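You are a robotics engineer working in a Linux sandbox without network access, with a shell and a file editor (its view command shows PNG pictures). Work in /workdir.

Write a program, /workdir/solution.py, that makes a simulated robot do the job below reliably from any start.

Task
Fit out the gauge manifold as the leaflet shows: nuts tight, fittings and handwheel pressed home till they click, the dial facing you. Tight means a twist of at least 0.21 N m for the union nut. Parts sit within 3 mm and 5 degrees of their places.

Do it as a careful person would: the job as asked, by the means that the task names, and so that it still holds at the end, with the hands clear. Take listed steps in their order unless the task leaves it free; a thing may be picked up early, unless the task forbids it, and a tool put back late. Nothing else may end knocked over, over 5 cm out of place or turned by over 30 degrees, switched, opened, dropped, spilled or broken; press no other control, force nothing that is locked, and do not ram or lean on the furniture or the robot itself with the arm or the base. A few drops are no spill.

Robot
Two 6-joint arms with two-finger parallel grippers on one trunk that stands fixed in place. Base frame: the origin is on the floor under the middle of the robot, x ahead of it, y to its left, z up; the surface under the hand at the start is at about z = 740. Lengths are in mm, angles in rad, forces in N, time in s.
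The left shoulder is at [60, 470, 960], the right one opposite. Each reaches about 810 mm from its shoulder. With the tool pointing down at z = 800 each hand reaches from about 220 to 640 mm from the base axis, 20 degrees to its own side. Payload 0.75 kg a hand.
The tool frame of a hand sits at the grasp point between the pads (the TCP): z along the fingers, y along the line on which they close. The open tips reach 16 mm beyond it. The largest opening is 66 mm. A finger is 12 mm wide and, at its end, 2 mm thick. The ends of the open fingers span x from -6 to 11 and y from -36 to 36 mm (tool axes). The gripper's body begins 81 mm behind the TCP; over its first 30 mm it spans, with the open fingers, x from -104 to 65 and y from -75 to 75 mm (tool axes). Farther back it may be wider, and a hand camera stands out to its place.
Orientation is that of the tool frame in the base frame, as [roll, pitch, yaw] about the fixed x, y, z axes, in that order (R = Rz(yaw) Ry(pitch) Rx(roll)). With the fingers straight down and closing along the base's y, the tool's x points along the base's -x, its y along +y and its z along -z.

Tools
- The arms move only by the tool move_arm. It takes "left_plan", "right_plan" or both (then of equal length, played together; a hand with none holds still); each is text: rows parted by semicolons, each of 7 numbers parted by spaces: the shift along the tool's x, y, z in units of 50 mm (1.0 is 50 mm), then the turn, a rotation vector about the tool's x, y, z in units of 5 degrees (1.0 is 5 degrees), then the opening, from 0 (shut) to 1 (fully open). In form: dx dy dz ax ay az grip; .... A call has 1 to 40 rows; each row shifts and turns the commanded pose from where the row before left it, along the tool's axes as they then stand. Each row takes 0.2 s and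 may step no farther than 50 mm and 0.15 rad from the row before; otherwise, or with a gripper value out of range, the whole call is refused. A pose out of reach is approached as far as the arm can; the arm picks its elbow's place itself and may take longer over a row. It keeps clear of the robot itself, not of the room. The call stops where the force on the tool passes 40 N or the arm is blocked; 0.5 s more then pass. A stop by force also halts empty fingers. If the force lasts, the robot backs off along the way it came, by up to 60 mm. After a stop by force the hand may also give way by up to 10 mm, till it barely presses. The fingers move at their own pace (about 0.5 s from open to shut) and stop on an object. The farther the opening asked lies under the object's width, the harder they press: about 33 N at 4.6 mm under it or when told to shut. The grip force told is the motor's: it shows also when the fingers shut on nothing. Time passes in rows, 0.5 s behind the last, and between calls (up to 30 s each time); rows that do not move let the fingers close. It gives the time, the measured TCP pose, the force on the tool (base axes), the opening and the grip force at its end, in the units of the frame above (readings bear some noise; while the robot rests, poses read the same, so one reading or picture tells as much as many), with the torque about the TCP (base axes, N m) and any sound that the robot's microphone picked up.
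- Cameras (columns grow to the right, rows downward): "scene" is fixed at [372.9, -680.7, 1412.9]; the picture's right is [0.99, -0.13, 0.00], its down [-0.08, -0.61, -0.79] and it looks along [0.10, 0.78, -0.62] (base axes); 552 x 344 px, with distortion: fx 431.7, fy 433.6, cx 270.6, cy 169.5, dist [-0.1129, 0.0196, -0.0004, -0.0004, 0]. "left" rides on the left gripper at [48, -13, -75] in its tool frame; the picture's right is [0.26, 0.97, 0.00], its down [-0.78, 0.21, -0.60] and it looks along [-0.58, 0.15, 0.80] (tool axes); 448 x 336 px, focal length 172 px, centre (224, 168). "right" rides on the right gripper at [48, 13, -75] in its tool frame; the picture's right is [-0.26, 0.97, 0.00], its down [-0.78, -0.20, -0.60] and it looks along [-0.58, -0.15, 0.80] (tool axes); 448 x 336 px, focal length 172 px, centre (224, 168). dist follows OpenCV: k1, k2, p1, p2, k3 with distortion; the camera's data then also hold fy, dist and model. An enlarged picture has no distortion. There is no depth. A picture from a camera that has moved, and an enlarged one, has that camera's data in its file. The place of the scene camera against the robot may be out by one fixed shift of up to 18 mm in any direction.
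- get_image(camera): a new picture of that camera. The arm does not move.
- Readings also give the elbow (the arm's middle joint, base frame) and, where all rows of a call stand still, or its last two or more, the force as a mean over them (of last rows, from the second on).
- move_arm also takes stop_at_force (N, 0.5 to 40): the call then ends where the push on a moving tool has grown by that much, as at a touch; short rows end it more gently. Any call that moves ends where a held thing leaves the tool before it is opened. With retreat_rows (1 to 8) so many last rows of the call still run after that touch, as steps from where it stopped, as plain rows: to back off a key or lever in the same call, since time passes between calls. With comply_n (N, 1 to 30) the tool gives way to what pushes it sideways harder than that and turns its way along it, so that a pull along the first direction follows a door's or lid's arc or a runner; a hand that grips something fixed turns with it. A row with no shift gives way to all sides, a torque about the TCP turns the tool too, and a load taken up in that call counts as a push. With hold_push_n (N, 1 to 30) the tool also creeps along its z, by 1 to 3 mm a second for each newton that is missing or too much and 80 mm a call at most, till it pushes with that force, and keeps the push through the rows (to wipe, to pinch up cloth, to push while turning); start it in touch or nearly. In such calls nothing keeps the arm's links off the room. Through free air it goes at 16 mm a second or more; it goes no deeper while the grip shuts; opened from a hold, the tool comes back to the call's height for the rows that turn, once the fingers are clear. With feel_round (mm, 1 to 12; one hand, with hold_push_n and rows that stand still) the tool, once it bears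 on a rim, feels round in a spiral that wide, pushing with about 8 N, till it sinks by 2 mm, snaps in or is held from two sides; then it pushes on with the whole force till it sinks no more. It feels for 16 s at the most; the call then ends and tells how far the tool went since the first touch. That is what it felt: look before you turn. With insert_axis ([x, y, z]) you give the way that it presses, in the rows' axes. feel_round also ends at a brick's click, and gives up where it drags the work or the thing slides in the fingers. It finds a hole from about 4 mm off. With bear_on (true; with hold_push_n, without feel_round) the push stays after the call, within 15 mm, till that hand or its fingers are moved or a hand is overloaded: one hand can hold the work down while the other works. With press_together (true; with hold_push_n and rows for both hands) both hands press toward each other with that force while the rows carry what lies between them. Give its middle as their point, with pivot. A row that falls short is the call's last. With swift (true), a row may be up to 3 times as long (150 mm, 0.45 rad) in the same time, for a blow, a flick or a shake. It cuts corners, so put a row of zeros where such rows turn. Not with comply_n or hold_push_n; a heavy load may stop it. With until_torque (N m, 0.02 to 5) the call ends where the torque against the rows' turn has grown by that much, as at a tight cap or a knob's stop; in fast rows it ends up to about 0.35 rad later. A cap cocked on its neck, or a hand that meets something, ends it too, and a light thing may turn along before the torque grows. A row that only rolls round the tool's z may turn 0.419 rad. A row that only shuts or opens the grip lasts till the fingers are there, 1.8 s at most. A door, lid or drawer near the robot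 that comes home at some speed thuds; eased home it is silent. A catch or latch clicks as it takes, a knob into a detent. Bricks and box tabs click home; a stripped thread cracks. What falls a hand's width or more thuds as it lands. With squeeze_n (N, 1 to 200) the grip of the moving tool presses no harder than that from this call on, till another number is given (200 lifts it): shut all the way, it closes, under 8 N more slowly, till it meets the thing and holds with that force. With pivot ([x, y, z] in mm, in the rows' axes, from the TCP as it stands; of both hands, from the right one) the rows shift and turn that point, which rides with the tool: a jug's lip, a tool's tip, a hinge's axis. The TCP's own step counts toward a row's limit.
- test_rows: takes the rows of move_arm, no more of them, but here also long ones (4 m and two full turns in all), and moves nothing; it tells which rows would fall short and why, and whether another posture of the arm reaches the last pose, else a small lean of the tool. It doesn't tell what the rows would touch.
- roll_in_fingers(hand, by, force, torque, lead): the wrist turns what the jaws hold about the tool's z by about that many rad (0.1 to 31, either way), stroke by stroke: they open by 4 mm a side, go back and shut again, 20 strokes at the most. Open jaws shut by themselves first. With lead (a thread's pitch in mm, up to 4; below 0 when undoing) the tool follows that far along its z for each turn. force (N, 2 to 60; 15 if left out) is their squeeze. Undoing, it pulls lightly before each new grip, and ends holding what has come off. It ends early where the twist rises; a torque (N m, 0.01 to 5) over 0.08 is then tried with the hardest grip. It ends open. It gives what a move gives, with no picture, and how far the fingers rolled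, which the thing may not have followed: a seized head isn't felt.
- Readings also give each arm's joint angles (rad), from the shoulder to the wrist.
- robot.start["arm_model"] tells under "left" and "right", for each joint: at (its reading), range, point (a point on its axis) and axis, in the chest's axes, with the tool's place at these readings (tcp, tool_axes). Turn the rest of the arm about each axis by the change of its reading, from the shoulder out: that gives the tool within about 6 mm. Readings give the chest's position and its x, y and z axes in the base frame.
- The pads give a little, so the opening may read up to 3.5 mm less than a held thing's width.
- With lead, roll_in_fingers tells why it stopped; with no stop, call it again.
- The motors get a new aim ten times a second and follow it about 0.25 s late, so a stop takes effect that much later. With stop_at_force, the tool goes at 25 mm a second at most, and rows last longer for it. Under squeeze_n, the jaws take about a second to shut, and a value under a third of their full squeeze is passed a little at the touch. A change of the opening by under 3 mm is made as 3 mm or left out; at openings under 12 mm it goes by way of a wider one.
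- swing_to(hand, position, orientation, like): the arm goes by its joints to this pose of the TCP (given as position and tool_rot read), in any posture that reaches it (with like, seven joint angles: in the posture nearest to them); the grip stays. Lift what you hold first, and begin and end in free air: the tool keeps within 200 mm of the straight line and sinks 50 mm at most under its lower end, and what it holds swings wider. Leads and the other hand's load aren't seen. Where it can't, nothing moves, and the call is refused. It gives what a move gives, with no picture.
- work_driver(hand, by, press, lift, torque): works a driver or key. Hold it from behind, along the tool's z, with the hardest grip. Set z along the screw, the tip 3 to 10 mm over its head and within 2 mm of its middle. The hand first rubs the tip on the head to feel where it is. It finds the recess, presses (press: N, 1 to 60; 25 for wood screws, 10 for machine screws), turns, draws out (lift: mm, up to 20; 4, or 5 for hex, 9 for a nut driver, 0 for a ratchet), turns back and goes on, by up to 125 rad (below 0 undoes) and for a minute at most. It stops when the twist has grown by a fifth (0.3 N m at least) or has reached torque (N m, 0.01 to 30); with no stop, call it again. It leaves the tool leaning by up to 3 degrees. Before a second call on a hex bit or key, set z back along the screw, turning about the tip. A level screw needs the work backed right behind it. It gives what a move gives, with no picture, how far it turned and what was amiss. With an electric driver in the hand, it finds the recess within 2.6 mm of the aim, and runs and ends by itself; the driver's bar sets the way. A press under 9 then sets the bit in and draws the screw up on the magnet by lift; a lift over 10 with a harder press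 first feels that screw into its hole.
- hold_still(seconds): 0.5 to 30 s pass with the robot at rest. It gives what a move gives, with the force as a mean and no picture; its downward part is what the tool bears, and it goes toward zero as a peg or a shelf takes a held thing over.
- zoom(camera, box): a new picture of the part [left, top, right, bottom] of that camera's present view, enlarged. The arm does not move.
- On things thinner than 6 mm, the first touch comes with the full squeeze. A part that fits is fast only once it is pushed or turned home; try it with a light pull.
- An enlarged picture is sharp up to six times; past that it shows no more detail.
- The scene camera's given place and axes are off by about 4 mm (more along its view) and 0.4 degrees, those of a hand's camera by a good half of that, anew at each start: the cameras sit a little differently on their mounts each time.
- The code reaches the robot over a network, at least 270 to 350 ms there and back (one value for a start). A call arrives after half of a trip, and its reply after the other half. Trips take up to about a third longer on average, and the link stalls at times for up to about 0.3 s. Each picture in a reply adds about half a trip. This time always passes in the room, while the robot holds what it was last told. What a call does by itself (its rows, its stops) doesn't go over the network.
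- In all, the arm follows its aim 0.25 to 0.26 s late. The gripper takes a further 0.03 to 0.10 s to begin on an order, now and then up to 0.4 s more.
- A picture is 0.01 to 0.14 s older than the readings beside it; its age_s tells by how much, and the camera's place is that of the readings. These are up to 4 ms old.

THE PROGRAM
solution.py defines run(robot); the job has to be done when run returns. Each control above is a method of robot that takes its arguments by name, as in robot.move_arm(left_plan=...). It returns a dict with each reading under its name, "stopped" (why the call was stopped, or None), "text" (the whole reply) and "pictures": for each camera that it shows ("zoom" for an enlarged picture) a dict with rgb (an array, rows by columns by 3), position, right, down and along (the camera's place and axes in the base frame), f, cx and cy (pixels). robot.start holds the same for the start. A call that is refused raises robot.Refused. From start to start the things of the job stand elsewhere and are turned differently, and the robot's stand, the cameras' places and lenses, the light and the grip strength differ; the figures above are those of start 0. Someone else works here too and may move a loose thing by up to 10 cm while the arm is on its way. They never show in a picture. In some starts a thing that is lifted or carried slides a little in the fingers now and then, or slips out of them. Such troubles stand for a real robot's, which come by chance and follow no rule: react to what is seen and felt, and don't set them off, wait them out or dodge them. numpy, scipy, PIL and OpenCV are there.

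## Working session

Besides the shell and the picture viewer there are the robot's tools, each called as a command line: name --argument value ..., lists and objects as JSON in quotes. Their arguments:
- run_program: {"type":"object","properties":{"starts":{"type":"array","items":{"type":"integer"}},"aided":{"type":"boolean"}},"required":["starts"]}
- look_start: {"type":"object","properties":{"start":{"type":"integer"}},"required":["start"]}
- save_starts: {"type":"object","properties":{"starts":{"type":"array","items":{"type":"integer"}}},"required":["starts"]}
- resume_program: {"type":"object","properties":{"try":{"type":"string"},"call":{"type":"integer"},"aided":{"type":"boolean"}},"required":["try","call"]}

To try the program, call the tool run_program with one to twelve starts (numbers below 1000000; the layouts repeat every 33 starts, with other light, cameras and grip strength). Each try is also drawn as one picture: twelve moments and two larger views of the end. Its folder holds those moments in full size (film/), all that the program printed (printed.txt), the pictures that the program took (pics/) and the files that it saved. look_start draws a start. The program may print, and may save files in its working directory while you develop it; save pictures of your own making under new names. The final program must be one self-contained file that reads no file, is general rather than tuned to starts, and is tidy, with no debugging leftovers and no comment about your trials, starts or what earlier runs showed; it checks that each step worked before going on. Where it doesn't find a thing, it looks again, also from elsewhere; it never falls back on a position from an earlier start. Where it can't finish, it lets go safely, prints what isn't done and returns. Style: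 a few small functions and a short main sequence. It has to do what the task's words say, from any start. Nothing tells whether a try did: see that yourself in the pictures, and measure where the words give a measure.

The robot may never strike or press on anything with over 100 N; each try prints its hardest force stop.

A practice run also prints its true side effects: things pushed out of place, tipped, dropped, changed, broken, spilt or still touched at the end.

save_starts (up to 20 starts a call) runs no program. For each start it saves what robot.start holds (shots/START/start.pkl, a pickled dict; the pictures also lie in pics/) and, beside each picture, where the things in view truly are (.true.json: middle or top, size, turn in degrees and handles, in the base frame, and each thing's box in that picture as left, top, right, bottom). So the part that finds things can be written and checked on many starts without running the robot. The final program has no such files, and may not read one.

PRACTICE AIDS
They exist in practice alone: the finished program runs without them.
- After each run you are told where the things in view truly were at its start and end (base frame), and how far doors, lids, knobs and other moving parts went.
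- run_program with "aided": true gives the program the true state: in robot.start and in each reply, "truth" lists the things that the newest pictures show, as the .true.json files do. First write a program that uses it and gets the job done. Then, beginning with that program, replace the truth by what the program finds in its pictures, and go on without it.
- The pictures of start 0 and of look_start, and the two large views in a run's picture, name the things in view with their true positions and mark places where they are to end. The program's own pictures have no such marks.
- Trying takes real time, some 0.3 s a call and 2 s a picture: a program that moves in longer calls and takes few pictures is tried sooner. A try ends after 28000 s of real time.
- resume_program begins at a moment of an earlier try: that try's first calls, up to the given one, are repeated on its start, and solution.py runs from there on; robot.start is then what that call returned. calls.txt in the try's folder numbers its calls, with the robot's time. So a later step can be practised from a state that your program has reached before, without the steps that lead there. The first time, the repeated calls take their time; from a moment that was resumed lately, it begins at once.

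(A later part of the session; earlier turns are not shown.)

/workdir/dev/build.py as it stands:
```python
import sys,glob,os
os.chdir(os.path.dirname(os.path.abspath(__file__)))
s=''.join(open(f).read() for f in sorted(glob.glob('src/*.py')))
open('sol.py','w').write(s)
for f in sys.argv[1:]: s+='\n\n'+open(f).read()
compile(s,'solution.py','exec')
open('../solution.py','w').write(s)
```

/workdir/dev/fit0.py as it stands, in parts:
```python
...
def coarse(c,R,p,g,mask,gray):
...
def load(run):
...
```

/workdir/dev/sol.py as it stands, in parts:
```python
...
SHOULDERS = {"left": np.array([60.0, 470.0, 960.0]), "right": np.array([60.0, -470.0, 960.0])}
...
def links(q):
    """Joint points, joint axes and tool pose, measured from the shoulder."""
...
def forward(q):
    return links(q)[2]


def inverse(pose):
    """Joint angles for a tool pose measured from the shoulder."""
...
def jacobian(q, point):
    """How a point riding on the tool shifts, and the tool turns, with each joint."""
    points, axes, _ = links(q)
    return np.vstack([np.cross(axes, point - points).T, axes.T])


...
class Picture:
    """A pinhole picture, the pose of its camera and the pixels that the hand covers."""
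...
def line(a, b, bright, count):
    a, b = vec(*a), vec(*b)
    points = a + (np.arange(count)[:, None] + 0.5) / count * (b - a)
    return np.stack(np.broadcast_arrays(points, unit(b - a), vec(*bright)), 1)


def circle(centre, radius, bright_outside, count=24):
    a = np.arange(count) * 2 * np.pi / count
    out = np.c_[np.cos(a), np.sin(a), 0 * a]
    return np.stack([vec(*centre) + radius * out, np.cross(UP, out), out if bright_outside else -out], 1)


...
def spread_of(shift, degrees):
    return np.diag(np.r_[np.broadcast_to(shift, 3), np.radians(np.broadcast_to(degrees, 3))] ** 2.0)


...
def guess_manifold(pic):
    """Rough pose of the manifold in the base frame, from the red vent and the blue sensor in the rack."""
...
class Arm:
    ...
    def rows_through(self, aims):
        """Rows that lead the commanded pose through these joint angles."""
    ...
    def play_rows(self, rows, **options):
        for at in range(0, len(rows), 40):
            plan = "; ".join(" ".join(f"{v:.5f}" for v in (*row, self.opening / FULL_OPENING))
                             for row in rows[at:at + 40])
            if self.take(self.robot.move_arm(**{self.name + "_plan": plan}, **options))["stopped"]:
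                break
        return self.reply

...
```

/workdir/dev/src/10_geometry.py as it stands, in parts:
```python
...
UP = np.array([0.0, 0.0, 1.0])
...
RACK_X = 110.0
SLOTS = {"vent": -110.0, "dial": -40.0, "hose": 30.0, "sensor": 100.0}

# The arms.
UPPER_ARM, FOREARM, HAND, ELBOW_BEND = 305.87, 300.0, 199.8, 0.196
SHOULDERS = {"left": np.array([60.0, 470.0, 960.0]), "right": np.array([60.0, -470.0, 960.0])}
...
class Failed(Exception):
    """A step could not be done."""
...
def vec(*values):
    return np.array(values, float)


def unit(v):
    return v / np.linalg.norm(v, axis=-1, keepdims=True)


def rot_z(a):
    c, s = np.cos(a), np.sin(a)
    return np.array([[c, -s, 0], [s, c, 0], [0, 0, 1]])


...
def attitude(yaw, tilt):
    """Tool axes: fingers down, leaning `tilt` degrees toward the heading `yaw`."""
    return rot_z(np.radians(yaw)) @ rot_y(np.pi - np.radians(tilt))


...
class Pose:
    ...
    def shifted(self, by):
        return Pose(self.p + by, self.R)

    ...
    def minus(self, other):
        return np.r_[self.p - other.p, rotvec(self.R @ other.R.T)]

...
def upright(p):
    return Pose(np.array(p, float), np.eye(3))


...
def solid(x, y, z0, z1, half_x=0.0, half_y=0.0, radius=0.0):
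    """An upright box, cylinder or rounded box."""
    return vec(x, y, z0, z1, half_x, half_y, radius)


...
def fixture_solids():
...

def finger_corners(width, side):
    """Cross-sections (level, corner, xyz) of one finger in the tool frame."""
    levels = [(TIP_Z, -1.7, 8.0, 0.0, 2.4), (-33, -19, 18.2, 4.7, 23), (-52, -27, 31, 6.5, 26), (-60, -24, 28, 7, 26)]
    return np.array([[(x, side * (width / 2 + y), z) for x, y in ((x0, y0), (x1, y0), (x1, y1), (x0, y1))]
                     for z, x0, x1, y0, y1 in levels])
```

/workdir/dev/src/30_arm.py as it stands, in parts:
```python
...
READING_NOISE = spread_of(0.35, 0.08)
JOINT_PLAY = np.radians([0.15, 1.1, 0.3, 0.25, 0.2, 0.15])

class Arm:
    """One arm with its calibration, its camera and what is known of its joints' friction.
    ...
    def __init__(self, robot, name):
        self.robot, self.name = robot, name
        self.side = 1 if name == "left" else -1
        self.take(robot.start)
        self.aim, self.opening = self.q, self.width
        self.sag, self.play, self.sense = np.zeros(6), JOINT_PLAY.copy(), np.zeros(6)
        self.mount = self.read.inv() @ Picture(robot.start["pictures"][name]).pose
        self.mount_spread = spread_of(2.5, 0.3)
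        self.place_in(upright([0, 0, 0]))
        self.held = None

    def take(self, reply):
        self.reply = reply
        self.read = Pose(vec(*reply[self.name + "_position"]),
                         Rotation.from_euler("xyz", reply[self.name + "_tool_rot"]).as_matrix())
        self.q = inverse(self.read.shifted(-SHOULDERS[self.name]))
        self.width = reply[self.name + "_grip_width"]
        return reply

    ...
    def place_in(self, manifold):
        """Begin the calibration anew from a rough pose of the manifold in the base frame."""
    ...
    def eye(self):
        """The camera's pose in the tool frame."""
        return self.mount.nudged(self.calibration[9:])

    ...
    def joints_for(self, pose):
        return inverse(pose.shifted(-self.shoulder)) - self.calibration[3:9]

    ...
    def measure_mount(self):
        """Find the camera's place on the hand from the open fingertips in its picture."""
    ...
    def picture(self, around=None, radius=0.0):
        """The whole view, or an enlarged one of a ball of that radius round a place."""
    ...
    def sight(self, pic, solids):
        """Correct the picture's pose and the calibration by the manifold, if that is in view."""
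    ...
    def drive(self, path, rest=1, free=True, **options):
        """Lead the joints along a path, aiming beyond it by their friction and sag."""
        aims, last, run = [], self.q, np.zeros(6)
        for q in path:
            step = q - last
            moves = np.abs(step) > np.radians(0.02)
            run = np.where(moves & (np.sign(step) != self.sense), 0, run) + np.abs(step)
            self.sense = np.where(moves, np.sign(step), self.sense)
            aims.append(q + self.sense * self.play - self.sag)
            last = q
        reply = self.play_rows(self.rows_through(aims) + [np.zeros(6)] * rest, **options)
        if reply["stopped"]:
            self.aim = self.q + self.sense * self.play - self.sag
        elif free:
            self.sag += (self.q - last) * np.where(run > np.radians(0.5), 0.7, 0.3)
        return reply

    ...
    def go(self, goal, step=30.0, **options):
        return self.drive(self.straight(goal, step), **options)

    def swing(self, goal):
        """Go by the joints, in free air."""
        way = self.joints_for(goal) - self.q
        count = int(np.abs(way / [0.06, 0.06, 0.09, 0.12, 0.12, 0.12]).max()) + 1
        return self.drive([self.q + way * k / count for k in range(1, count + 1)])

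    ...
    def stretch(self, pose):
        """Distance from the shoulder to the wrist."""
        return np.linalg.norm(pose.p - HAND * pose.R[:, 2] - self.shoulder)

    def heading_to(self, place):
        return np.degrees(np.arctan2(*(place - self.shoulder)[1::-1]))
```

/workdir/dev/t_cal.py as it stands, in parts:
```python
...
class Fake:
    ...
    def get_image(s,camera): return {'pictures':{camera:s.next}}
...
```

```bash
cd /workdir; python3 - <<'E'
import pickle,numpy as np
S=pickle.load(open('shots/0/start.pkl','rb'))
for j in S['arm_model']['left']['joints'] if 'joints' in S['arm_model']['left'] else [S['arm_model']['left']]: print(j)
print(S['arm_model']['right'] if 0 else '')
import json,glob
for st in range(20):
    S=pickle.load(open(f'shots/{st}/start.pkl','rb'))
    T=json.load(open(f'shots/{st}/pics/000_scene.true.json'))
    T=T if isinstance(T,list) else T['things']
    d=[t for t in T if t['name']=='dial gauge']
    M=np.array(d[0]['centre'][:2])+[-110,40] if d else None
    print(st,M,S['left_position'],S['right_position'],np.round(S['pictures']['scene']['position']))
E
```

```text
{'at': [0.76271, 0.34889, 0.0, 1.37549, 0.0, 1.42977, 0.76096], 'range': [[-3.05433, 3.05433], [-1.81514, 1.22173], [0.0, 0.0], [0.03491, 3.10669], [-3.05433, 3.05433], [-1.8326, 2.19911], [-3.05433, 3.05433]], 'point': [[60.0, 470.0, -48.0], [60.0, 470.0, 0.0], [60.0, 470.0, 0.0], [174.6, 360.5, 261.6], [317.5, 223.9, 231.0], [388.9, 155.6, 215.7], [388.0, 156.6, 110.9]], 'axis': [[0.0, 0.0, -1.0], [0.6909, 0.7229, 0.0], [0.0, 0.0, 0.0], [0.6909, 0.7229, 0.0], [-0.7144, 0.6828, 0.153], [0.6909, 0.7229, 0.0], [0.0092, -0.0087, 0.9999]], 'slides': [False, False, False, False, False, False, False], 'tcp': [387.2, 157.4, 15.9], 'tool_axes': [[-1.0, 0.001, 0.0084], [0.0011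, 1.0, 0.0087], [-0.0084, 0.0087, -0.9999]]}

0 [460.   0.] [387.2, 157.5, 975.8] [314.9, -162.1, 1034.7] [ 373. -681. 1413.]
1 [410. 150.] [383.5, 412.4, 1026.0] [348.6, -56.5, 974.7] [  24.  524. 1596.]
2 [460. -50.] [303.1, 183.3, 1094.5] [324.8, -141.9, 999.5] [  96.  765. 1718.]
3 [460. 100.] [319.2, 154.8, 1068.3] [275.3, -92.0, 1054.1] [ 134.  620. 1507.]
4 [460.  50.] [371.9, 191.5, 1027.8] [336.9, -108.1, 1019.6] [ 271.   85. 1740.]
5 [460.   0.] [322.1, 147.1, 1024.8] [265.4, -117.1, 1087.4] [ 392. -751. 1419.]
6 [ 460. -100.] [344.2, 81.0, 975.3] [340.0, -244.6, 1067.3] [ 280. -678. 1552.]
7 [460. 100.] [307.0, 177.7, 1062.5] [332.7, -121.1, 1004.5] [ 309.  684. 1463.]
8 [510.  50.] [339.4, 244.1, 1093.3] [287.2, -42.4, 1043.8] [ 142. -659. 1359.]
9 [460.   0.] [273.7, 95.8, 1055.5] [400.1, -243.2, 1011.4] [ 225.  632. 1413.]
10 [460.   0.] [350.1, 52.2, 974.4] [433.0, -349.4, 1067.5] [  20. -346. 1570.]
11 [460.  50.] [370.9, 194.3, 1017.6] [341.6, -93.4, 1027.4] [ 522.  662. 1533.]
12 [510.   0.] [305.7, 180.5, 1075.4] [338.8, -103.4, 1018.2] [ 360. -562. 1576.]
13 [460.   0.] [410.3, 202.4, 976.3] [320.4, -150.9, 1049.4] [ 335.  877. 1091.]
14 [460.   0.] [320.4, 152.2, 1052.8] [341.8, -91.8, 975.5] [  82.  670. 1340.]
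15 [460. -50.] [343.6, 85.5, 975.4] [391.0, -283.7, 1076.4] [ 294. -793. 1347.]
16 [460. 100.] [354.2, 300.0, 1086.9] [352.1, -38.5, 974.2] [ 345.  732. 1448.]
17 [460. -50.] [267.9, 112.6, 1064.3] [324.8, -141.8, 1062.0] [ 167. -739. 1358.]
18 [ 460. -100.] [290.0, 17.8, 1054.5] [314.9, -275.4, 1094.7] [ 358.  381. 1625.]
19 [410. 100.] [340.4, 243.7, 1090.7] [288.9, -24.8, 1038.9] [ 144. -386. 1595.]
```

```bash
cd /workdir; cat > dev/src/40_cell.py <<'E'


# ---------------------------------------------------------------- the cell

def undistorted(data):
    lens = np.array([[data["f"], 0, data["cx"]], [0, data.get("fy", data["f"]), data["cy"]], [0, 0, 1]])
    square = lens * [[1], [0], [1]] + [[0, 0, 0], [0, data["f"], data["cy"]], [0, 0, 0]]
    return dict(data, rgb=cv2.undistort(data["rgb"], lens, vec(*data.get("dist", [0] * 5)), None, square))


class Cell:
    """Both arms and all that is known of the things on the bench."""

    def __init__(self, robot):
        self.robot = robot
        self.arms = [Arm(robot, "left"), Arm(robot, "right")]
        self.parts = [Part(kind, vec(RACK_X, y, 4.0)) for kind, y in SLOTS.items()]
        self.active = None

    def solids(self, but=None):
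        return fixture_solids() + [s for part in self.parts if part is not but for s in part.solids()]

    def park(self, arm):
        arm.swing(Pose(arm.shoulder + rot_z(arm.calibration[3]) @ vec(200, -70 * arm.side, 20),
                       attitude(np.degrees(arm.calibration[3]), 0)))

    def use(self, arm):
        """Make this the working arm, with the other one out of its way."""
        if self.active and self.active is not arm:
            self.rise(self.active)
            self.park(self.active)
        self.active = arm

    def rise(self, arm):
        pose = arm.pose
        if pose.p[2] < 200:
            arm.go(arm.within_reach(pose.shifted(UP * (200 - pose.p[2]))))

    def find_manifold(self):
        for arm in self.arms:
            arm.measure_mount()
            arm.place_in(upright([0, 0, 0]))
            self.park(arm)
        self.scene = Picture(undistorted(self.robot.get_image(camera="scene")["pictures"]["scene"]))
        manifold = guess_manifold(self.scene)
        if not manifold:
            raise Failed("the manifold was not found")
        for arm in self.arms:
            arm.place_in(manifold)

    def view_of(self, arm, target, yaw, tilt, distance, ahead=0.3):
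        """The tool pose whose camera has the target in view, clear of the fingers."""
        R = attitude(yaw, tilt)
        ray = R @ arm.eye.R @ unit(vec(0, -ahead, 1))
        return Pose(target - distance * ray - R @ arm.eye.p, R)

    def calibrate(self, arm):
        self.use(arm)
        target = vec(20, 20 * arm.side, 30)
        heading = arm.heading_to(target)
        for yaw, tilt, distance in ((0, 5, 300), (-35, 15, 260), (0, 35, 250), (35, 15, 240), (15, -5, 220)):
            view = self.view_of(arm, target, heading + yaw * arm.side, tilt, distance)
            view = view.shifted(UP * max(0, 150 - view.p[2]))
            arm.swing(arm.within_reach(view, 570))
            fit = arm.sight(arm.picture(), self.solids())
            print(arm.name, fit and (fit.found, round(fit.share, 2)), arm.pose.minus(arm.within_reach(view, 570))[:3].round(1))
E
python3 - <<'E'
import re
p='/workdir/dev/src/10_geometry.py'; s=open(p).read()
s=s.replace('''def finger_corners(width, side):''','''@dataclass(eq=False)
class Part:
    kind: str
    foot: np.ndarray

    def solids(self):
        x, y, z = self.foot
        return [solid(x, y, z + z0, z + z1, *size) for z0, z1, *size in SHAPES[self.kind]]


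def finger_corners(width, side):''')
s=s.replace('''# The arms.
''','''# Each part as slices from its foot up: from, to, half sizes in x and y, radius.
SHAPES = {
    "ferrule": [(0, 12, 0, 0, 8.2)],
    "nut": [(0, 18.5, 0, 0, 16)],
    "handwheel": [(0, 24, 0, 0, 16)],
    "hose": [(0, 78, 0, 0, 9)],
    "vent": [(0, 70, 0, 0, 12.5)],
    "sensor": [(0, 96, 0, 0, 15)],
    "dial": [(0, 47, 0, 0, 9), (47, 96, 11, 24.5, 0)],
}

# The arms.
''')
open(p,'w').write(s)
p='/workdir/dev/src/30_arm.py'; s=open(p).read()
s=s.replace('''    def heading_to(self, place):''','''    def within_reach(self, pose, limit=595.0):
        """The pose, drawn in toward the shoulder if it lies too far out."""
        w = pose.p - HAND * pose.R[:, 2] - self.shoulder
        excess = np.hypot(*w[:2]) - np.sqrt(limit ** 2 - w[2] ** 2)
        return pose.shifted(-max(excess, 0) * unit(w * [1, 1, 0]))

    def heading_to(self, place):''')
open(p,'w').write(s)
E
cat > dev/xh.py <<'E'
import pickle
np.set_printoptions(precision=2,suppress=True,linewidth=170)
LOG=[]
def keep(tag,**k): LOG.append(dict(tag=tag,**k))
def dump(): pickle.dump(LOG,open('log.pkl','wb'))
def plain(pic): return dict(rgb=pic.rgb.astype(np.uint8),f=pic.f,centre=pic.centre,p=pic.pose.p,R=pic.pose.R,covered=pic.covered)
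def true_parts(truth,M=None):
    if M is None:
        d=[t for t in truth if t['name']=='dial gauge'][0]; M=vec(*d['centre'][:2],740)+[-110,40,0]
    return M,[(t['name'],vec(*t['centre'])-M,t['yaw'],t['tilt']) for t in truth]
E
cat > dev/e1.py <<'E'
def run(robot):
    c=Cell(robot); M,T=true_parts(robot.start['truth'])
    c.find_manifold()
    L,R=c.arms
    c.calibrate(R)
    def shot(a,tag,t,yaw,tilt,d,r,ahead=0.45):
        v=c.view_of(a,vec(*t),a.heading_to(vec(*t))+yaw,tilt,d,ahead)
        if a.stretch(v)>600: print(tag,'far',a.stretch(v)); return
        a.swing(a.within_reach(v.shifted(UP*50))); a.go(v); e=a.pose.minus(v)
        p=a.picture(); f=a.sight(p,c.solids())
        z=a.picture(vec(*t),r); z.pose=p.pose; keep(tag,pic=plain(z),t=t)
        print(tag,v.p,'err',e[:3],np.degrees(e[3:]),f and f.found)
        a.go(a.within_reach(v.shifted(UP*50)))
    shot(R,'valve',(0,-144,55),0,0,135,22)
    shot(R,'valve',(0,-144,55),0,45,150,22)
    shot(R,'port',(0,-78,55),0,-5,140,18)
    shot(R,'port',(0,-78,55),0,20,140,18)
    w=[t[1] for t in T if 'wheel' in t[0]][0]; n=[t[1] for t in T if 'nut' in t[0]][0]; f=[t[1] for t in T if 'ferr' in t[0]][0]
    for tag,t in(('wheel',w),('nut',n),('ferrule',f)):
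        shot(R,tag,t,0,0,150,24); shot(R,tag,t,0,50,170,24)
    shot(R,'vent',(110,-110,45),-25,50,200,50)
    shot(R,'dial',(110,-40,55),-35,45,220,60)
    c.calibrate(L)
    shot(L,'sensor',(110,100,55),20,45,220,60)
    shot(L,'hose',(110,30,50),35,45,220,50)
    dump()
E
python3 dev/build.py xh.py e1.py
```

```text
(no output)
```

run_program --starts '[0]' --aided true

```text
start 0: the program ran to its end; ended at 160 s after 89 calls; force stops 0; side effects: none; picture: runs/008_start0/film.png
truly, at the start (base frame, mm): sealing ferrule middle [389.0, 46.0, 746.0], turned 141.0 degrees; sealing ferrule middle [405.0, 8.0, 746.0], turned 50.0 degrees; sealing ferrule middle [622.0, 145.0, 746.0], turned -171.0 degrees; sealing ferrule middle [528.0, 208.0, 746.0], turned -154.0 degrees; union nut middle [318.0, -62.0, 749.0], turned 62.0 degrees; dial gauge middle [570.0, -40.0, 792.0], turned -90.0 degrees; union nut middle [572.0, -219.0, 749.0], turned 45.0 degrees; vacuum sensor middle [570.0, 100.0, 792.0], turned -90.0 degrees; union nut middle [497.0, -20.0, 749.0], turned 105.0 degrees; vent fitting middle [570.0, -110.0, 779.0], turned -90.0 degrees; union nut middle [267.0, 81.0, 749.0], turned -156.0 degrees; hose nozzle middle [570.0, 30.0, 783.0], turned -90.0 degrees; valve handwheel middle [296.0, -142.0, 752.0], turned 15.0 degrees
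truly, at the end (base frame, mm): sealing ferrule middle [389.0, 46.0, 746.0], turned 141.0 degrees; sealing ferrule middle [405.0, 8.0, 746.0], turned 50.0 degrees; sealing ferrule middle [622.0, 145.0, 746.0], turned -171.0 degrees; sealing ferrule middle [528.0, 208.0, 746.0], turned -154.0 degrees; union nut middle [318.0, -62.0, 749.0], turned 62.0 degrees; dial gauge middle [570.0, -40.0, 792.0], turned -90.0 degrees; union nut middle [572.0, -219.0, 749.0], turned 45.0 degrees; vacuum sensor middle [570.0, 100.0, 792.0], turned -90.0 degrees; union nut middle [497.0, -20.0, 749.0], turned 105.0 degrees; vent fitting middle [570.0, -110.0, 779.0], turned -90.0 degrees; union nut middle [267.0, 81.0, 749.0], turned -156.0 degrees; hose nozzle middle [570.0, 30.0, 783.0], turned -90.0 degrees; valve handwheel middle [296.0, -142.0, 752.0], turned 15.0 degrees; leaflet middle [793.0, -79.0, 873.0], turned -84.0 degrees
right (217, np.float64(0.71)) [ -2.4  -3.4 -11.8]
right (276, np.float64(0.75)) [-0.2 -0.5 -1. ]
right (220, np.float64(0.8)) [0.3 0.2 2.3]
right (278, np.float64(0.9)) [ 0.3 -1.5 -3.3]
right (175, np.float64(0.84)) [0.8 0.1 0.1]
valve [  18.96 -135.41  110.41] err [-0.72  2.54  0.63] [ 0.61 -0.09  0.06] 97
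valve [ -25.93 -171.54  116.54] err [-2.59 -8.47 18.63] [-2.    1.94 -0.57] 197
port far 607.517841234842
port [  1.76 -83.64 118.16] err [-46.79  38.73   6.99] [10.94 10.1  13.49] 215
wheel [-150.4  -130.81   82.03] err [-3.69 -2.76  1.71] [0.27 0.99 0.2 ] 173
wheel [-195.73 -193.48   79.41] err [-9.51 -6.52 15.15] [-1.9   4.13 -0.78] None
nut [-129.09  -50.02   79.04] err [-17.6  -12.86 -16.1 ] [-4.38  6.75  2.18] 115
nut [-170.68 -115.24   76.42] err [-36.76 -89.72  -5.52] [-25.66  10.83  -2.92] None
ferrule far 630.7394769213581
ferrule [-100.     -7.06   73.42] err [-41.57  37.16  17.24] [5.15 6.7  8.01] 66
vent [  25.02 -127.82  126.54] err [-45.44  91.76  41.5 ] [23.07  5.04 22.01] 176
dial [ 14.44 -50.08 154.72] err [-333.7  -103.53  156.55] [ 85.62   7.57 145.71] None
left (259, np.float64(0.85)) [  0.5  -0.3 -12.7]
left (307, np.float64(0.84)) [-1.2 -2.9 -4.2]
left (267, np.float64(0.94)) [ 2.1 -1.5  3.1]
left (307, np.float64(0.94)) [-0.1  1.3 -2.8]
left (215, np.float64(0.91)) [-1.7 -0.6 -0.1]
sensor [ 21.56 126.3  155.22] err [-0.26 -0.89 -0.02] [-0.25 -0.21 -0.29] 49
hose [ 18.27  40.24 150.18] err [ 0.2  -2.18  1.93] [-0.14 -0.05  0.14] 97
```

```bash
cd /workdir; cut -c1-330 runs/008_start0/calls.txt | sed -n 17,34p
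```

```text
17 30.4 s move_arm
18 30.7 s get_image
19 31.3 s zoom
20 33.1 s move_arm
21 36.6 s move_arm
22 38.5 s move_arm
23 38.8 s get_image
24 39.4 s zoom
25 42.0 s move_arm
26 45.4 s move_arm
27 49.2 s move_arm
28 49.5 s get_image
29 50.1 s zoom
30 52.1 s move_arm
31 54.2 s move_arm
32 55.6 s move_arm
33 56.0 s get_image
34 56.6 s zoom
```

```bash
cd /workdir; cat >> dev/xh.py <<'E'
class Spy:
    """logs every call"""
    def __init__(s,robot):
        s._r=robot; s.start=robot.start; s.Refused=robot.Refused; s.n=0; s.f=open('spy.txt','w'); s.calls=[]; s.truth=None
    def __getattr__(s,name):
        fn=getattr(s._r,name)
        def call(**k):
            r=fn(**k); s.n+=1
            if r.get('truth'): s.truth=r['truth']
            s.calls.append((name,k,{a:b for a,b in r.items() if a not in('pictures','truth','arm_model')}))
            short={a:(b if not a.endswith('_plan') else '%d rows'%(b.count(';')+1)) for a,b in k.items()}
            s.f.write(f'#{s.n} {name} {short}\n'+(r['text']+'\n' if name not in('zoom','get_image') else '')); s.f.flush()
            return r
        return call
    def note(s,*a): s.f.write('>> '+' '.join(str(x) for x in a)+'\n'); s.f.flush()
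    def save(s): pickle.dump(s.calls,open('calls.pkl','wb'))
_drive=Arm.drive
def drive(s,path,*a,**k):
    r=_drive(s,path,*a,**k)
    s.robot.note('goal',np.degrees(path[-1]),'miss',np.degrees(s.q-path[-1]),'read-aim',np.degrees(s.q-s.aim),'sense',s.sense.astype(int),'reach %.0f'%np.linalg.norm(links(s.aim)[0][3]))
    return r
Arm.drive=drive
E
sed -i 's/c=Cell(robot);/robot=Spy(robot); c=Cell(robot);/' dev/e1.py
python3 - <<'E'
s=open('/workdir/dev/e1.py').read()
s=s[:s.index("    shot(R,'port',(0,-78,55),0,-5")]+"    shot(R,'port',(0,-78,55),0,20,140,18)\n    dump(); robot.save()\n"
open('/workdir/dev/e2.py','w').write(s)
E
python3 dev/build.py xh.py e2.py
```

```text
(no output)
```

run_program --starts '[0]' --aided true

```text
start 0: the program ran to its end; ended at 49 s after 30 calls; force stops 0; side effects: none; picture: runs/009_start0/film.png
truly, at the start (base frame, mm): sealing ferrule middle [389.0, 46.0, 746.0], turned 141.0 degrees; sealing ferrule middle [405.0, 8.0, 746.0], turned 50.0 degrees; sealing ferrule middle [622.0, 145.0, 746.0], turned -171.0 degrees; sealing ferrule middle [528.0, 208.0, 746.0], turned -154.0 degrees; union nut middle [318.0, -62.0, 749.0], turned 62.0 degrees; dial gauge middle [570.0, -40.0, 792.0], turned -90.0 degrees; union nut middle [572.0, -219.0, 749.0], turned 45.0 degrees; vacuum sensor middle [570.0, 100.0, 792.0], turned -90.0 degrees; union nut middle [497.0, -20.0, 749.0], turned 105.0 degrees; vent fitting middle [570.0, -110.0, 779.0], turned -90.0 degrees; union nut middle [267.0, 81.0, 749.0], turned -156.0 degrees; hose nozzle middle [570.0, 30.0, 783.0], turned -90.0 degrees; valve handwheel middle [296.0, -142.0, 752.0], turned 15.0 degrees
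truly, at the end (base frame, mm): sealing ferrule middle [389.0, 46.0, 746.0], turned 141.0 degrees; sealing ferrule middle [405.0, 8.0, 746.0], turned 50.0 degrees; sealing ferrule middle [622.0, 145.0, 746.0], turned -171.0 degrees; sealing ferrule middle [528.0, 208.0, 746.0], turned -154.0 degrees; union nut middle [318.0, -62.0, 749.0], turned 62.0 degrees; dial gauge middle [570.0, -40.0, 792.0], turned -90.0 degrees; union nut middle [572.0, -219.0, 749.0], turned 45.0 degrees; vacuum sensor middle [570.0, 100.0, 792.0], turned -90.0 degrees; union nut middle [497.0, -20.0, 749.0], turned 105.0 degrees; vent fitting middle [570.0, -110.0, 779.0], turned -90.0 degrees; union nut middle [267.0, 81.0, 749.0], turned -156.0 degrees; hose nozzle middle [570.0, 30.0, 783.0], turned -90.0 degrees; valve handwheel middle [296.0, -142.0, 752.0], turned 15.0 degrees; leaflet middle [793.0, -79.0, 873.0], turned -84.0 degrees
right (214, np.float64(0.7)) [ -4.4  -2.7 -12.5]
right (279, np.float64(0.76)) [-0.   1.8 -2. ]
right (219, np.float64(0.8)) [0.7 0.8 3.1]
right (255, np.float64(0.89)) [-0.4 -0.6 -4.2]
right (167, np.float64(0.8)) [ 0.1  0.9 -0.9]
valve [  18.97 -135.41  110.39] err [-1.78  2.98  0.49] [ 0.26 -0.02  0.06] 92
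valve [ -25.93 -171.52  116.54] err [-2.87  1.52  0.07] [0.21 0.32 0.24] None
port [  1.75 -83.61 118.16] err [-0.3   4.35  1.7 ] [ 0.17 -0.25  3.5 ] 133
```

```bash
cd /workdir; grep '>>' runs/009_start0/spy.txt; grep -A30 '^#21 ' runs/009_start0/spy.txt | cut -c1-400 | head -32
```

```text
>> goal [-19.29 -26.07 130.72   0.    75.35 -19.29] miss [ 0.58 -0.85  0.07 -0.54  0.06  0.75] read-aim [ 0.43  0.25 -0.23 -0.54  0.26  0.6 ] sense [ 1 -1  1  0 -1  1] reach 304
>> goal [ 19.29 -26.07 130.72  -0.    75.35  19.29] miss [-0.79 -0.53 -0.24  0.59  0.04 -0.97] read-aim [-0.64  0.57 -0.54  0.59  0.24 -0.82] sense [-1 -1  1  0 -1 -1] reach 304
>> goal [48.38 37.6  50.86 -0.13 86.54  1.44] miss [ 0.59  0.9   0.57 -0.24 -0.07  1.05] read-aim [-0.11 -0.57  0.7   0.19 -0.24  0.52] sense [ 1  1 -1 -1  1 -1] reach 570
>> goal [ 40.03  32.79  69.5    9.92  65.6  -46.01] miss [ 0.09  0.42 -0.33  0.15 -0.05  0.14] read-aim [ 0.11  1.78 -0.4  -0.08  0.13  0.34] sense [-1 -1  1  1 -1 -1] reach 529
>> goal [ 49.04  15.96 110.36  -3.36  17.46   3.32] miss [ 0.06 -0.41 -0.   -0.08  0.27 -0.54] read-aim [-0.17  1.25 -0.3   0.29  0.41 -0.54] sense [ 1 -1  1 -1 -1  1] reach 392
>> goal [ 55.95  38.24  63.09 -12.17  66.79  46.42] miss [ 0.12  0.44  0.03 -0.26  0.14 -0.  ] read-aim [-0.06 -0.39  0.33  0.05  0.07 -0.38] sense [ 1  1 -1 -1  1  1] reach 546
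>> goal [48.17 44.54 51.3   0.22 87.71 15.4 ] miss [-0.07  0.29 -0.36  0.35  0.1   0.35] read-aim [ 0.13 -0.23 -0.04 -0.02  0.13  0.27] sense [-1  1 -1  1  1 -1] reach 570
>> goal [39.4  40.05 59.68 -1.12 79.01 -0.62] miss [-0.09  0.44 -0.53 -0.17 -0.04 -0.14] read-aim [ 0.06  2.32 -1.06  0.2   0.46  0.02] sense [-1 -1  1 -1 -1 -1] reach 551
>> goal [39.4  42.8  64.44 -1.12 71.49 -0.62] miss [ 0.3  -0.06  0.01  0.2  -0.13  0.18] read-aim [ 0.08 -0.07 -0.89 -0.04  0.34 -0.05] sense [ 1  1  1  1 -1  1] reach 540
>> goal [39.39 40.04 59.69 -1.13 78.99 -0.63] miss [ 0.04 -0.07  0.48 -0.06  0.17 -0.03] read-aim [0.22 2.08 0.18 0.26 0.15 0.09] sense [-1 -1 -1 -1  1 -1] reach 552
>> goal [ 39.18   9.55 121.58   6.46   2.63  -8.13] miss [-0.18 -0.74  0.08  2.07 -0.3  -1.75] read-aim [ 0.01  1.36 -0.47  1.87  0.19 -1.63] sense [-1 -1  1  1 -1 -1] reach 344
>> goal [  39.18   16.7   123.76  172.58    3.51 -174.3 ] miss [ 0.26 -0.18  0.21 -2.81 -0.05  3.07] read-aim [ 0.09 -0.8  -0.29 -1.57 -0.16  1.96] sense [ 1  1  1  1  1 -1] reach 334
>> goal [ 39.18   9.55 121.58   6.46   2.63  -8.13] miss [ 0.14 -0.13  0.24 -8.11 -0.02  7.78] read-aim [ 0.35  1.32  0.49 -8.34 -0.17  8.53] sense [-1 -1 -1 -1  1  1] reach 347
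>> goal [44.58 30.13 77.96 -0.87 50.63 -0.74] miss [ 0.04  0.38  0.17  6.31  0.11 -6.46] read-aim [-0.01 -0.46  0.59 -0.1  -0.05  0.03] sense [ 1  1 -1  1  1 -1] reach 507
>> goal [44.58 33.82 81.76 -0.83 43.13 -0.78] miss [-0.08  0.25 -0.73  1.67  0.25 -4.56] read-aim [ 0.2  -0.32 -0.8   0.18  0.57 -0.31] sense [-1  1  1 -1 -1  1] reach 494
>> goal [44.58 30.11 78.   -0.88 50.6  -0.74] miss [-0.04  0.1   0.1   0.57  0.16 -1.37] read-aim [-0.08  1.9   0.12  0.25  0.25 -0.31] sense [ 1 -1 -1 -1  1  1] reach 506
#21 move_arm {'right_plan': '13 rows'}
t: 37.0
left_position: [258.0, 401.4, 982.4]
left_tool_rot: [-3.128, 0.012, -3.14]
left_wrist_force: [3.1, -1.4, -1.6]
left_ft_torque: [0.02, 0.01, 0.0]
left_grip_width: 66.0
left_finger_force: 0.2
left_joint angles: [0.325, -0.478, 0.0, 2.29, 0.009, 1.314, 0.323]
left_elbow: [-21.1, 497.0, 1254.0]
right_position: [432.0, -167.2, 916.9]
right_tool_rot: [-3.122, 0.824, -2.426]
right_wrist_force: [9.2, 8.4, -3.7]
right_ft_torque: [-0.18, 0.21, 0.04]
right_grip_width: 66.0
right_finger_force: 0.0
right_joint angles: [0.681, 0.154, 0.0, 2.122, 0.147, 0.044, -0.171]
right_elbow: [141.0, -404.1, 1247.0]
right joints allow a turn about the tool's z of: [3.665, -3.316]
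chest position: [-0.0, 0.2, 960.0]
chest axes: [[1.0, 0.0, 0.0], [0.0, 1.0, 0.0], [0.0, 0.0, 1.0]]
>> goal [ 39.18   9.55 121.58   6.46   2.63  -8.13] miss [-0.18 -0.74  0.08  2.07 -0.3  -1.75] read-aim [ 0.01  1.36 -0.47  1.87  0.19 -1.63] sense [-1 -1  1  1 -1 -1] reach 344
#22 move_arm {'right_plan': '4 rows'}
t: 38.6
left_position: [258.0, 401.4, 982.4]
left_tool_rot: [-3.128, 0.012, -3.14]
left_wrist_force: [3.7, -1.0, -0.6]
left_ft_torque: [0.04, -0.02, 0.01]
left_grip_width: 66.0
left_finger_force: 0.0
left_joint angles: [0.325, -0.478, 0.0, 2.29, 0.01, 1.314, 0.323]
```

```bash
cd /workdir; cat > dev/e3.py <<'E'
def run(robot):
    robot=Spy(robot); c=Cell(robot); c.find_manifold(); L,R=c.arms; a=R
    c.calibrate(R)
    out=[]
    for (p,tilt) in (((0,-78,110),3),((0,-12,110),15)):
        p=vec(*p); g=Pose(p,attitude(a.heading_to(p),tilt)); a.swing(g); a.go(g)
        base=a.aim.copy(); amp=np.radians([0.8,2.0,1.2,1.2,1.2,1.2])
        for k in list(np.linspace(0,1,13)[1:])+list(np.linspace(1,-1,25)[1:])+list(np.linspace(-1,0,13)[1:]):
            a.play_rows(a.rows_through([base+amp*k])+[np.zeros(6)])
            out.append(np.r_[a.aim-base,a.q-base])
        a.play_rows([np.zeros(6)]*15); out.append(np.r_[a.aim-base,a.q-base])
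    np.save('steps.npy',np.degrees(out))
E
python3 dev/build.py xh.py e3.py
```

```text
(no output)
```

run_program --starts '[0]'

```text
start 0: the program ran to its end; ended at 167 s after 117 calls; force stops 0; side effects: none; picture: runs/010_start0/film.png
truly, at the start (base frame, mm): sealing ferrule middle [389.0, 46.0, 746.0], turned 141.0 degrees; sealing ferrule middle [405.0, 8.0, 746.0], turned 50.0 degrees; sealing ferrule middle [622.0, 145.0, 746.0], turned -171.0 degrees; sealing ferrule middle [528.0, 208.0, 746.0], turned -154.0 degrees; union nut middle [318.0, -62.0, 749.0], turned 62.0 degrees; dial gauge middle [570.0, -40.0, 792.0], turned -90.0 degrees; union nut middle [572.0, -219.0, 749.0], turned 45.0 degrees; vacuum sensor middle [570.0, 100.0, 792.0], turned -90.0 degrees; union nut middle [497.0, -20.0, 749.0], turned 105.0 degrees; vent fitting middle [570.0, -110.0, 779.0], turned -90.0 degrees; union nut middle [267.0, 81.0, 749.0], turned -156.0 degrees; hose nozzle middle [570.0, 30.0, 783.0], turned -90.0 degrees; valve handwheel middle [296.0, -142.0, 752.0], turned 15.0 degrees
truly, at the end (base frame, mm): sealing ferrule middle [389.0, 46.0, 746.0], turned 141.0 degrees; sealing ferrule middle [405.0, 8.0, 746.0], turned 50.0 degrees; sealing ferrule middle [622.0, 145.0, 746.0], turned -171.0 degrees; sealing ferrule middle [528.0, 208.0, 746.0], turned -154.0 degrees; union nut middle [318.0, -62.0, 749.0], turned 62.0 degrees; dial gauge middle [570.0, -40.0, 792.0], turned -90.0 degrees; union nut middle [572.0, -219.0, 749.0], turned 45.0 degrees; vacuum sensor middle [570.0, 100.0, 792.0], turned -90.0 degrees; union nut middle [497.0, -20.0, 749.0], turned 105.0 degrees; vent fitting middle [570.0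, -110.0, 779.0], turned -90.0 degrees; union nut middle [267.0, 81.0, 749.0], turned -156.0 degrees; hose nozzle middle [570.0, 30.0, 783.0], turned -90.0 degrees; valve handwheel middle [296.0, -142.0, 752.0], turned 15.0 degrees; leaflet middle [793.0, -79.0, 873.0], turned -84.0 degrees
right (224, np.float64(0.73)) [ -3.4  -2.9 -11.7]
right (275, np.float64(0.75)) [-0.6  1.3 -1.1]
right (216, np.float64(0.79)) [ 0. -0.  3.]
right (254, np.float64(0.88)) [-0.5 -0.5 -3.5]
right (166, np.float64(0.8)) [-0.3  0.4 -0.5]
```

```bash
cd /workdir; python3 -c "import matplotlib" 2>&1; cat > dev/plot.py <<'E'
import numpy as np,cv2
COL=[(200,0,0),(0,0,220),(0,150,0),(0,140,255),(160,0,160),(90,90,90)]
def panel(series,title='',w=360,h=260,dots=True):
    im=np.full((h,w,3),255,np.uint8)
    X=np.concatenate([s[0] for s in series]);Y=np.concatenate([s[1] for s in series])
    x0,x1,y0,y1=X.min(),X.max()+1e-9,Y.min(),Y.max()+1e-9
    f=lambda x,y:(int(42+(x-x0)/(x1-x0)*(w-52)),int(h-20-(y-y0)/(y1-y0)*(h-40)))
    for t in np.linspace(0,1,5):
        x,y=x0+t*(x1-x0),y0+t*(y1-y0)
        cv2.line(im,f(x,y0),f(x,y1),(225,)*3);cv2.line(im,f(x0,y),f(x1,y),(225,)*3)
        cv2.putText(im,'%.3g'%x,(f(x,y0)[0]-14,h-5),0,0.35,(0,0,0));cv2.putText(im,'%.3g'%y,(1,f(x0,y)[1]+3),0,0.35,(0,0,0))
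    for k,(x,y) in enumerate(series):
        P=np.array([f(a,b) for a,b in zip(x,y)],np.int32);cv2.polylines(im,[P],False,COL[k%6],1,cv2.LINE_AA)
        if dots:
            for p in P: cv2.circle(im,tuple(int(v) for v in p),2,COL[k%6],-1)
    cv2.putText(im,title,(45,13),0,0.45,(0,0,0));return im
def grid(ims,cols,out):
    while len(ims)%cols: ims.append(ims[0]*0+255)
    cv2.imwrite(out,np.vstack([np.hstack(ims[i:i+cols]) for i in range(0,len(ims),cols)]))
E
python3 - <<'E'
import sys; sys.path.insert(0,'/workdir/dev')
from plot import *
D=np.load('/workdir/runs/010_start0/steps.npy');A,B=D[:49],D[49:]
grid([panel([(A[:,j],A[:,6+j]),(B[:,j],B[:,6+j])],'joint %d'%j) for j in range(6)],3,'/tmp/p.png')
E
```

```text
Traceback (most recent call last):
  File "<string>", line 1, in <module>
    import matplotlib
ModuleNotFoundError: No module named 'matplotlib'
```

View /tmp/p.png

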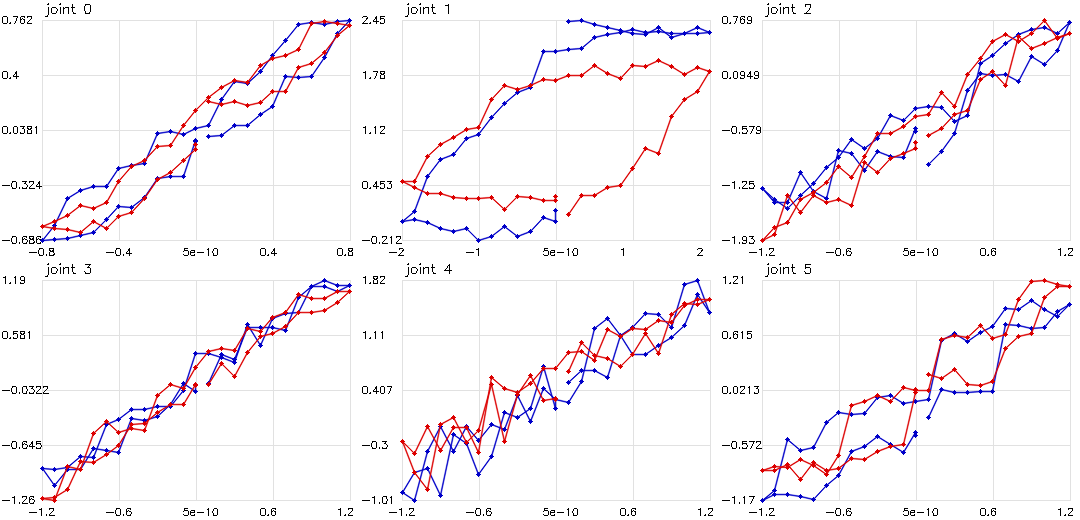

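```bash
cd /workdir; python3 - <<'E'
import sys,pickle; sys.path.insert(0,'/workdir/dev')
from sol import *
np.set_printoptions(precision=3,suppress=True,linewidth=170)
for st in (0,6,8):
  L=pickle.load(open(f'runs/005_start{st}/log.pkl','rb'))
  for h in('left','right'):
    D=[];P=[]
    for l in L:
        if l['cam']!=h or l['box']: continue
        r=l['state']; read=Pose(vec(*r[h+'_position']),Rotation.from_euler('xyz',r[h+'_tool_rot']).as_matrix())
        q=inverse(read.shifted(-SHOULDERS[h])); j=np.delete(r[h+'_joint angles'],2)*[-1,1,1,-1,1,-1]
        D.append(np.degrees(q-j)); P.append(forward(j).shifted(SHOULDERS[h]).minus(read))
    D=np.array(D);P=np.array(P);print(st,h,D.mean(0),D.std(0),P.std(0)[:3],np.degrees(P.std(0)[3:]))
C=pickle.load(open('runs/009_start0/calls.pkl','rb'))
for n,k,r in C:
    if 'left_position' in r: print(r['left_position'],r['left_tool_rot'],r['left_joint angles'])
E
```

```text
0 left [-0.008 -0.015  0.014  0.035 -0.027 -0.06 ] [0.031 0.036 0.07  0.07  0.084 0.072] [0.284 0.208 0.294] [0.056 0.067 0.047]
0 right [110.092  -0.015   0.021 -18.498  -0.028  49.362] [18.463  0.045  0.067 36.351  0.068 90.952] [  0.274 102.628   0.401] [ 0.878  0.046 57.615]
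6 left [-0.003 -0.03   0.019 -0.002 -0.031 -0.044] [0.035 0.058 0.077 0.073 0.08  0.062] [0.331 0.282 0.428] [0.057 0.068 0.044]
6 right [88.955 -0.031  0.023  4.359 -0.042 -9.239] [15.331  0.046  0.046 37.799  0.074 89.958] [ 0.231 85.09   0.46 ] [ 0.87   0.081 55.706]
8 left [ 0.006 -0.015  0.042  0.009 -0.024 -0.051] [0.048 0.055 0.083 0.067 0.085 0.106] [0.314 0.305 0.385] [0.047 0.054 0.076]
8 right [102.729  -0.001   0.015  -6.179  -0.026  16.613] [16.603  0.043  0.088 35.708  0.07  85.813] [ 0.349 85.049  0.389] [ 0.747  0.062 56.8  ]
[259.3, 400.6, 982.8] [-3.129, 0.009, 3.141] [0.328, -0.469, 0.0, 2.283, 0.009, 1.316, 0.325]
[258.8, 400.8, 982.4] [-3.129, 0.009, 3.141] [0.326, -0.471, 0.0, 2.285, 0.009, 1.316, 0.325]
[258.5, 401.2, 981.7] [-3.129, 0.009, 3.141] [0.326, -0.473, 0.0, 2.288, 0.009, 1.314, 0.325]
[258.4, 401.3, 981.7] [-3.129, 0.009, -3.14] [0.326, -0.473, 0.0, 2.288, 0.009, 1.314, 0.325]
[258.3, 401.3, 981.8] [-3.129, 0.01, -3.14] [0.326, -0.475, 0.0, 2.288, 0.009, 1.314, 0.325]
[258.2, 401.4, 981.9] [-3.129, 0.01, -3.14] [0.325, -0.475, 0.0, 2.288, 0.009, 1.314, 0.323]
[258.2, 401.4, 982.0] [-3.129, 0.01, -3.14] [0.325, -0.476, 0.0, 2.29, 0.009, 1.314, 0.323]
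[258.1, 401.5, 982.0] [-3.128, 0.012, -3.14] [0.325, -0.476, 0.0, 2.29, 0.009, 1.314, 0.323]
[258.1, 401.5, 982.1] [-3.128, 0.012, -3.14] [0.325, -0.476, 0.0, 2.29, 0.009, 1.314, 0.323]
[258.1, 401.5, 982.2] [-3.128, 0.012, -3.14] [0.325, -0.476, 0.0, 2.29, 0.009, 1.314, 0.323]
[258.0, 401.4, 982.4] [-3.128, 0.012, -3.14] [0.325, -0.478, 0.0, 2.29, 0.009, 1.314, 0.323]
[258.0, 401.4, 982.4] [-3.128, 0.012, -3.14] [0.325, -0.478, 0.0, 2.29, 0.01, 1.314, 0.323]
[257.9, 401.4, 982.5] [-3.128, 0.014, -3.14] [0.325, -0.478, 0.0, 2.29, 0.01, 1.314, 0.323]
[257.9, 401.4, 982.6] [-3.128, 0.014, -3.14] [0.325, -0.478, 0.0, 2.29, 0.01, 1.314, 0.323]
[257.9, 401.4, 982.7] [-3.128, 0.014, -3.14] [0.325, -0.48, 0.0, 2.29, 0.01, 1.314, 0.323]
[257.9, 401.4, 982.8] [-3.128, 0.014, -3.14] [0.325, -0.48, 0.0, 2.29, 0.01, 1.314, 0.323]
```

```bash
cd /workdir; python3 - <<'E'
p='/workdir/dev/src/30_arm.py'; s=open(p).read()
s=s.replace('''        self.q = inverse(self.read.shifted(-SHOULDERS[self.name]))
''','''        coarse = np.delete(reply[self.name + "_joint angles"], 2) * ([-self.side, 1, 1] * 2)
        coarse[3:] = np.array(reply[self.name + "_joint angles"][4:]) * [-self.side, 1, -self.side]
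        tool = forward(coarse)
        J = jacobian(coarse, tool.p)
        miss = self.read.shifted(-SHOULDERS[self.name]).minus(tool)
        self.q = coarse + ENCODER_STEP ** 2 / 12 * J.T @ np.linalg.solve(
            ENCODER_STEP ** 2 / 12 * J @ J.T + spread_of(0.25, 0.05), miss)
''')
s=s.replace('''        coarse = np.delete(reply[self.name + "_joint angles"], 2) * ([-self.side, 1, 1] * 2)
        coarse[3:] = np.array(reply[self.name + "_joint angles"][4:]) * [-self.side, 1, -self.side]
''','''        coarse = np.delete(reply[self.name + "_joint angles"], 2) * [-self.side, 1, 1, -self.side, 1, -self.side]
''')
s=s.replace('''JOINT_PLAY = np.radians([0.15, 1.1, 0.3, 0.25, 0.2, 0.15])''','''ENCODER_STEP = 2 * np.pi / 4096
JOINT_PLAY = np.radians([0.1, 1.1, 0.25, 0.12, 0.12, 0.25])
JOINT_SAG = np.radians([0.0, 0.8, -0.1, 0.0, 0.25, 0.0])''')
s=s.replace("self.sag, self.play, self.sense = np.zeros(6), JOINT_PLAY.copy(), np.zeros(6)","self.sag, self.play, self.sense = JOINT_SAG.copy(), JOINT_PLAY.copy(), np.zeros(6)")
s=s.replace('''            self.sag += (self.q - last) * np.where(run > np.radians(0.5), 0.7, 0.3)
''','''            self.sag += (self.q - last) * np.where(run > np.radians(0.5), 0.6, 0.3)
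            self.sag = self.sag.clip(JOINT_SAG - 0.025, JOINT_SAG + 0.025)
''')
open(p,'w').write(s)
s=open('/workdir/dev/e1.py').read()
s=s.replace("        if a.stretch(v)>600: print(tag,'far',a.stretch(v)); return\n","""        while a.joints_for(v)[4]<0.3 or abs(a.joints_for(v)[3])>1.4 or a.stretch(v)>600:
            tilt+=2 if a.stretch(v)>600 else -2; v=c.view_of(a,vec(*t),a.heading_to(vec(*t))+yaw,tilt,d,ahead)
""").replace("print(tag,v.p,","print(tag,tilt,v.p,")
open('/workdir/dev/e1.py','w').write(s)
E
sed -i '/print(arm.name, fit/d; s/fit = arm.sight(arm.picture(), self.solids())/arm.sight(arm.picture(), self.solids())/' dev/src/40_cell.py
python3 dev/build.py xh.py e1.py
```

```text
(no output)
```

run_program --starts '[6]' --aided true

```text
start 6: the program ran to its end; ended at 144 s after 96 calls; force stops 0; side effects: none; picture: runs/011_start6/film.png
truly, at the start (base frame, mm): sealing ferrule middle [505.0, 42.0, 746.0], turned -94.0 degrees; sealing ferrule middle [475.0, 118.0, 746.0], turned 54.0 degrees; sealing ferrule middle [431.0, -76.0, 746.0], turned -143.0 degrees; sealing ferrule middle [404.0, -162.0, 746.0], turned -110.0 degrees; union nut middle [296.0, 97.0, 749.0], turned -69.0 degrees; dial gauge middle [570.0, -140.0, 792.0], turned -90.0 degrees; union nut middle [649.0, -186.0, 749.0], turned -71.0 degrees; vacuum sensor middle [570.0, 0.0, 792.0], turned -90.0 degrees; union nut middle [557.0, -327.0, 749.0], turned 169.0 degrees; vent fitting middle [570.0, -210.0, 779.0], turned -90.0 degrees; union nut middle [398.0, -301.0, 749.0], turned -172.0 degrees; hose nozzle middle [570.0, -70.0, 783.0], turned -90.0 degrees; valve handwheel middle [310.0, -130.0, 752.0], turned -114.0 degrees
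truly, at the end (base frame, mm): sealing ferrule middle [505.0, 42.0, 746.0], turned -94.0 degrees; sealing ferrule middle [431.0, -76.0, 746.0], turned -143.0 degrees; sealing ferrule middle [404.0, -162.0, 746.0], turned -110.0 degrees; union nut middle [296.0, 97.0, 749.0], turned -69.0 degrees; dial gauge middle [570.0, -140.0, 792.0], turned -90.0 degrees; union nut middle [649.0, -186.0, 749.0], turned -71.0 degrees; vacuum sensor middle [570.0, 0.0, 792.0], turned -90.0 degrees; union nut middle [557.0, -327.0, 749.0], turned 169.0 degrees; vent fitting middle [570.0, -210.0, 779.0], turned -90.0 degrees; union nut middle [398.0, -301.0, 749.0], turned -172.0 degrees; hose nozzle middle [570.0, -70.0, 783.0], turned -90.0 degrees; valve handwheel middle [310.0, -130.0, 752.0], turned -114.0 degrees; leaflet middle [829.0, -213.0, 873.0], turned -82.0 degrees
valve 0 [  18.86 -139.19  110.  ] err [0.47 0.55 0.7 ] [ 0.02 -0.02 -0.19] 96
valve 29 [ -15.4  -157.55  123.48] err [-1.27 -0.28 -2.56] [-0.11  0.23 -0.01] 149
port -5 [ 21.33 -68.39 113.09] err [-0.05 -0.21  0.86] [-0.28  0.15  0.15] 113
port 20 [ -0.24 -84.13 117.32] err [ 0.74  1.61 -0.65] [-0.05 -0.09  0.1 ] 152
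wheel 0 [-137.31  -19.92   81.62] err [0.91 0.88 0.28] [-0.22 -0.26 -0.02] 173
wheel 24 [-162.89  -52.53   98.12] err [ 0.72 -0.11 -3.16] [-0.31 -0.16 -0.16] 160
nut 8 [-157.88  200.75   80.14] err [-0.69 -1.31 -3.56] [-0.89  0.52  0.15] None
nut 34 [-176.81  158.63   89.34] err [ 0.51 -1.77  2.46] [ 0.28 -0.35 -0.1 ] 61
ferrule 22 [ 40.58 130.52  76.45] err [-0.26  2.19 -0.42] [0.27 0.04 0.09] 58
ferrule 40 [ 15.41 103.45  81.74] err [-1.2  -0.45  4.01] [ 0.16  0.31 -0.27] 82
vent 46 [  28.52 -114.07  131.16] err [ 2.15 -0.04  0.15] [ 0.03 -0.06 -0.46] 39
dial 45 [ 13.26 -36.4  153.44] err [ 1.2  -0.41  0.5 ] [-0.21  0.07 -0.51] 58
sensor 45 [ 18.09 138.25 155.77] err [ 0.49 -0.69  0.83] [0.01 0.09 0.12] 65
hose 45 [ 12.48  49.83 150.8 ] err [1.15 0.17 0.7 ] [0.31 0.01 0.1 ] 57
```

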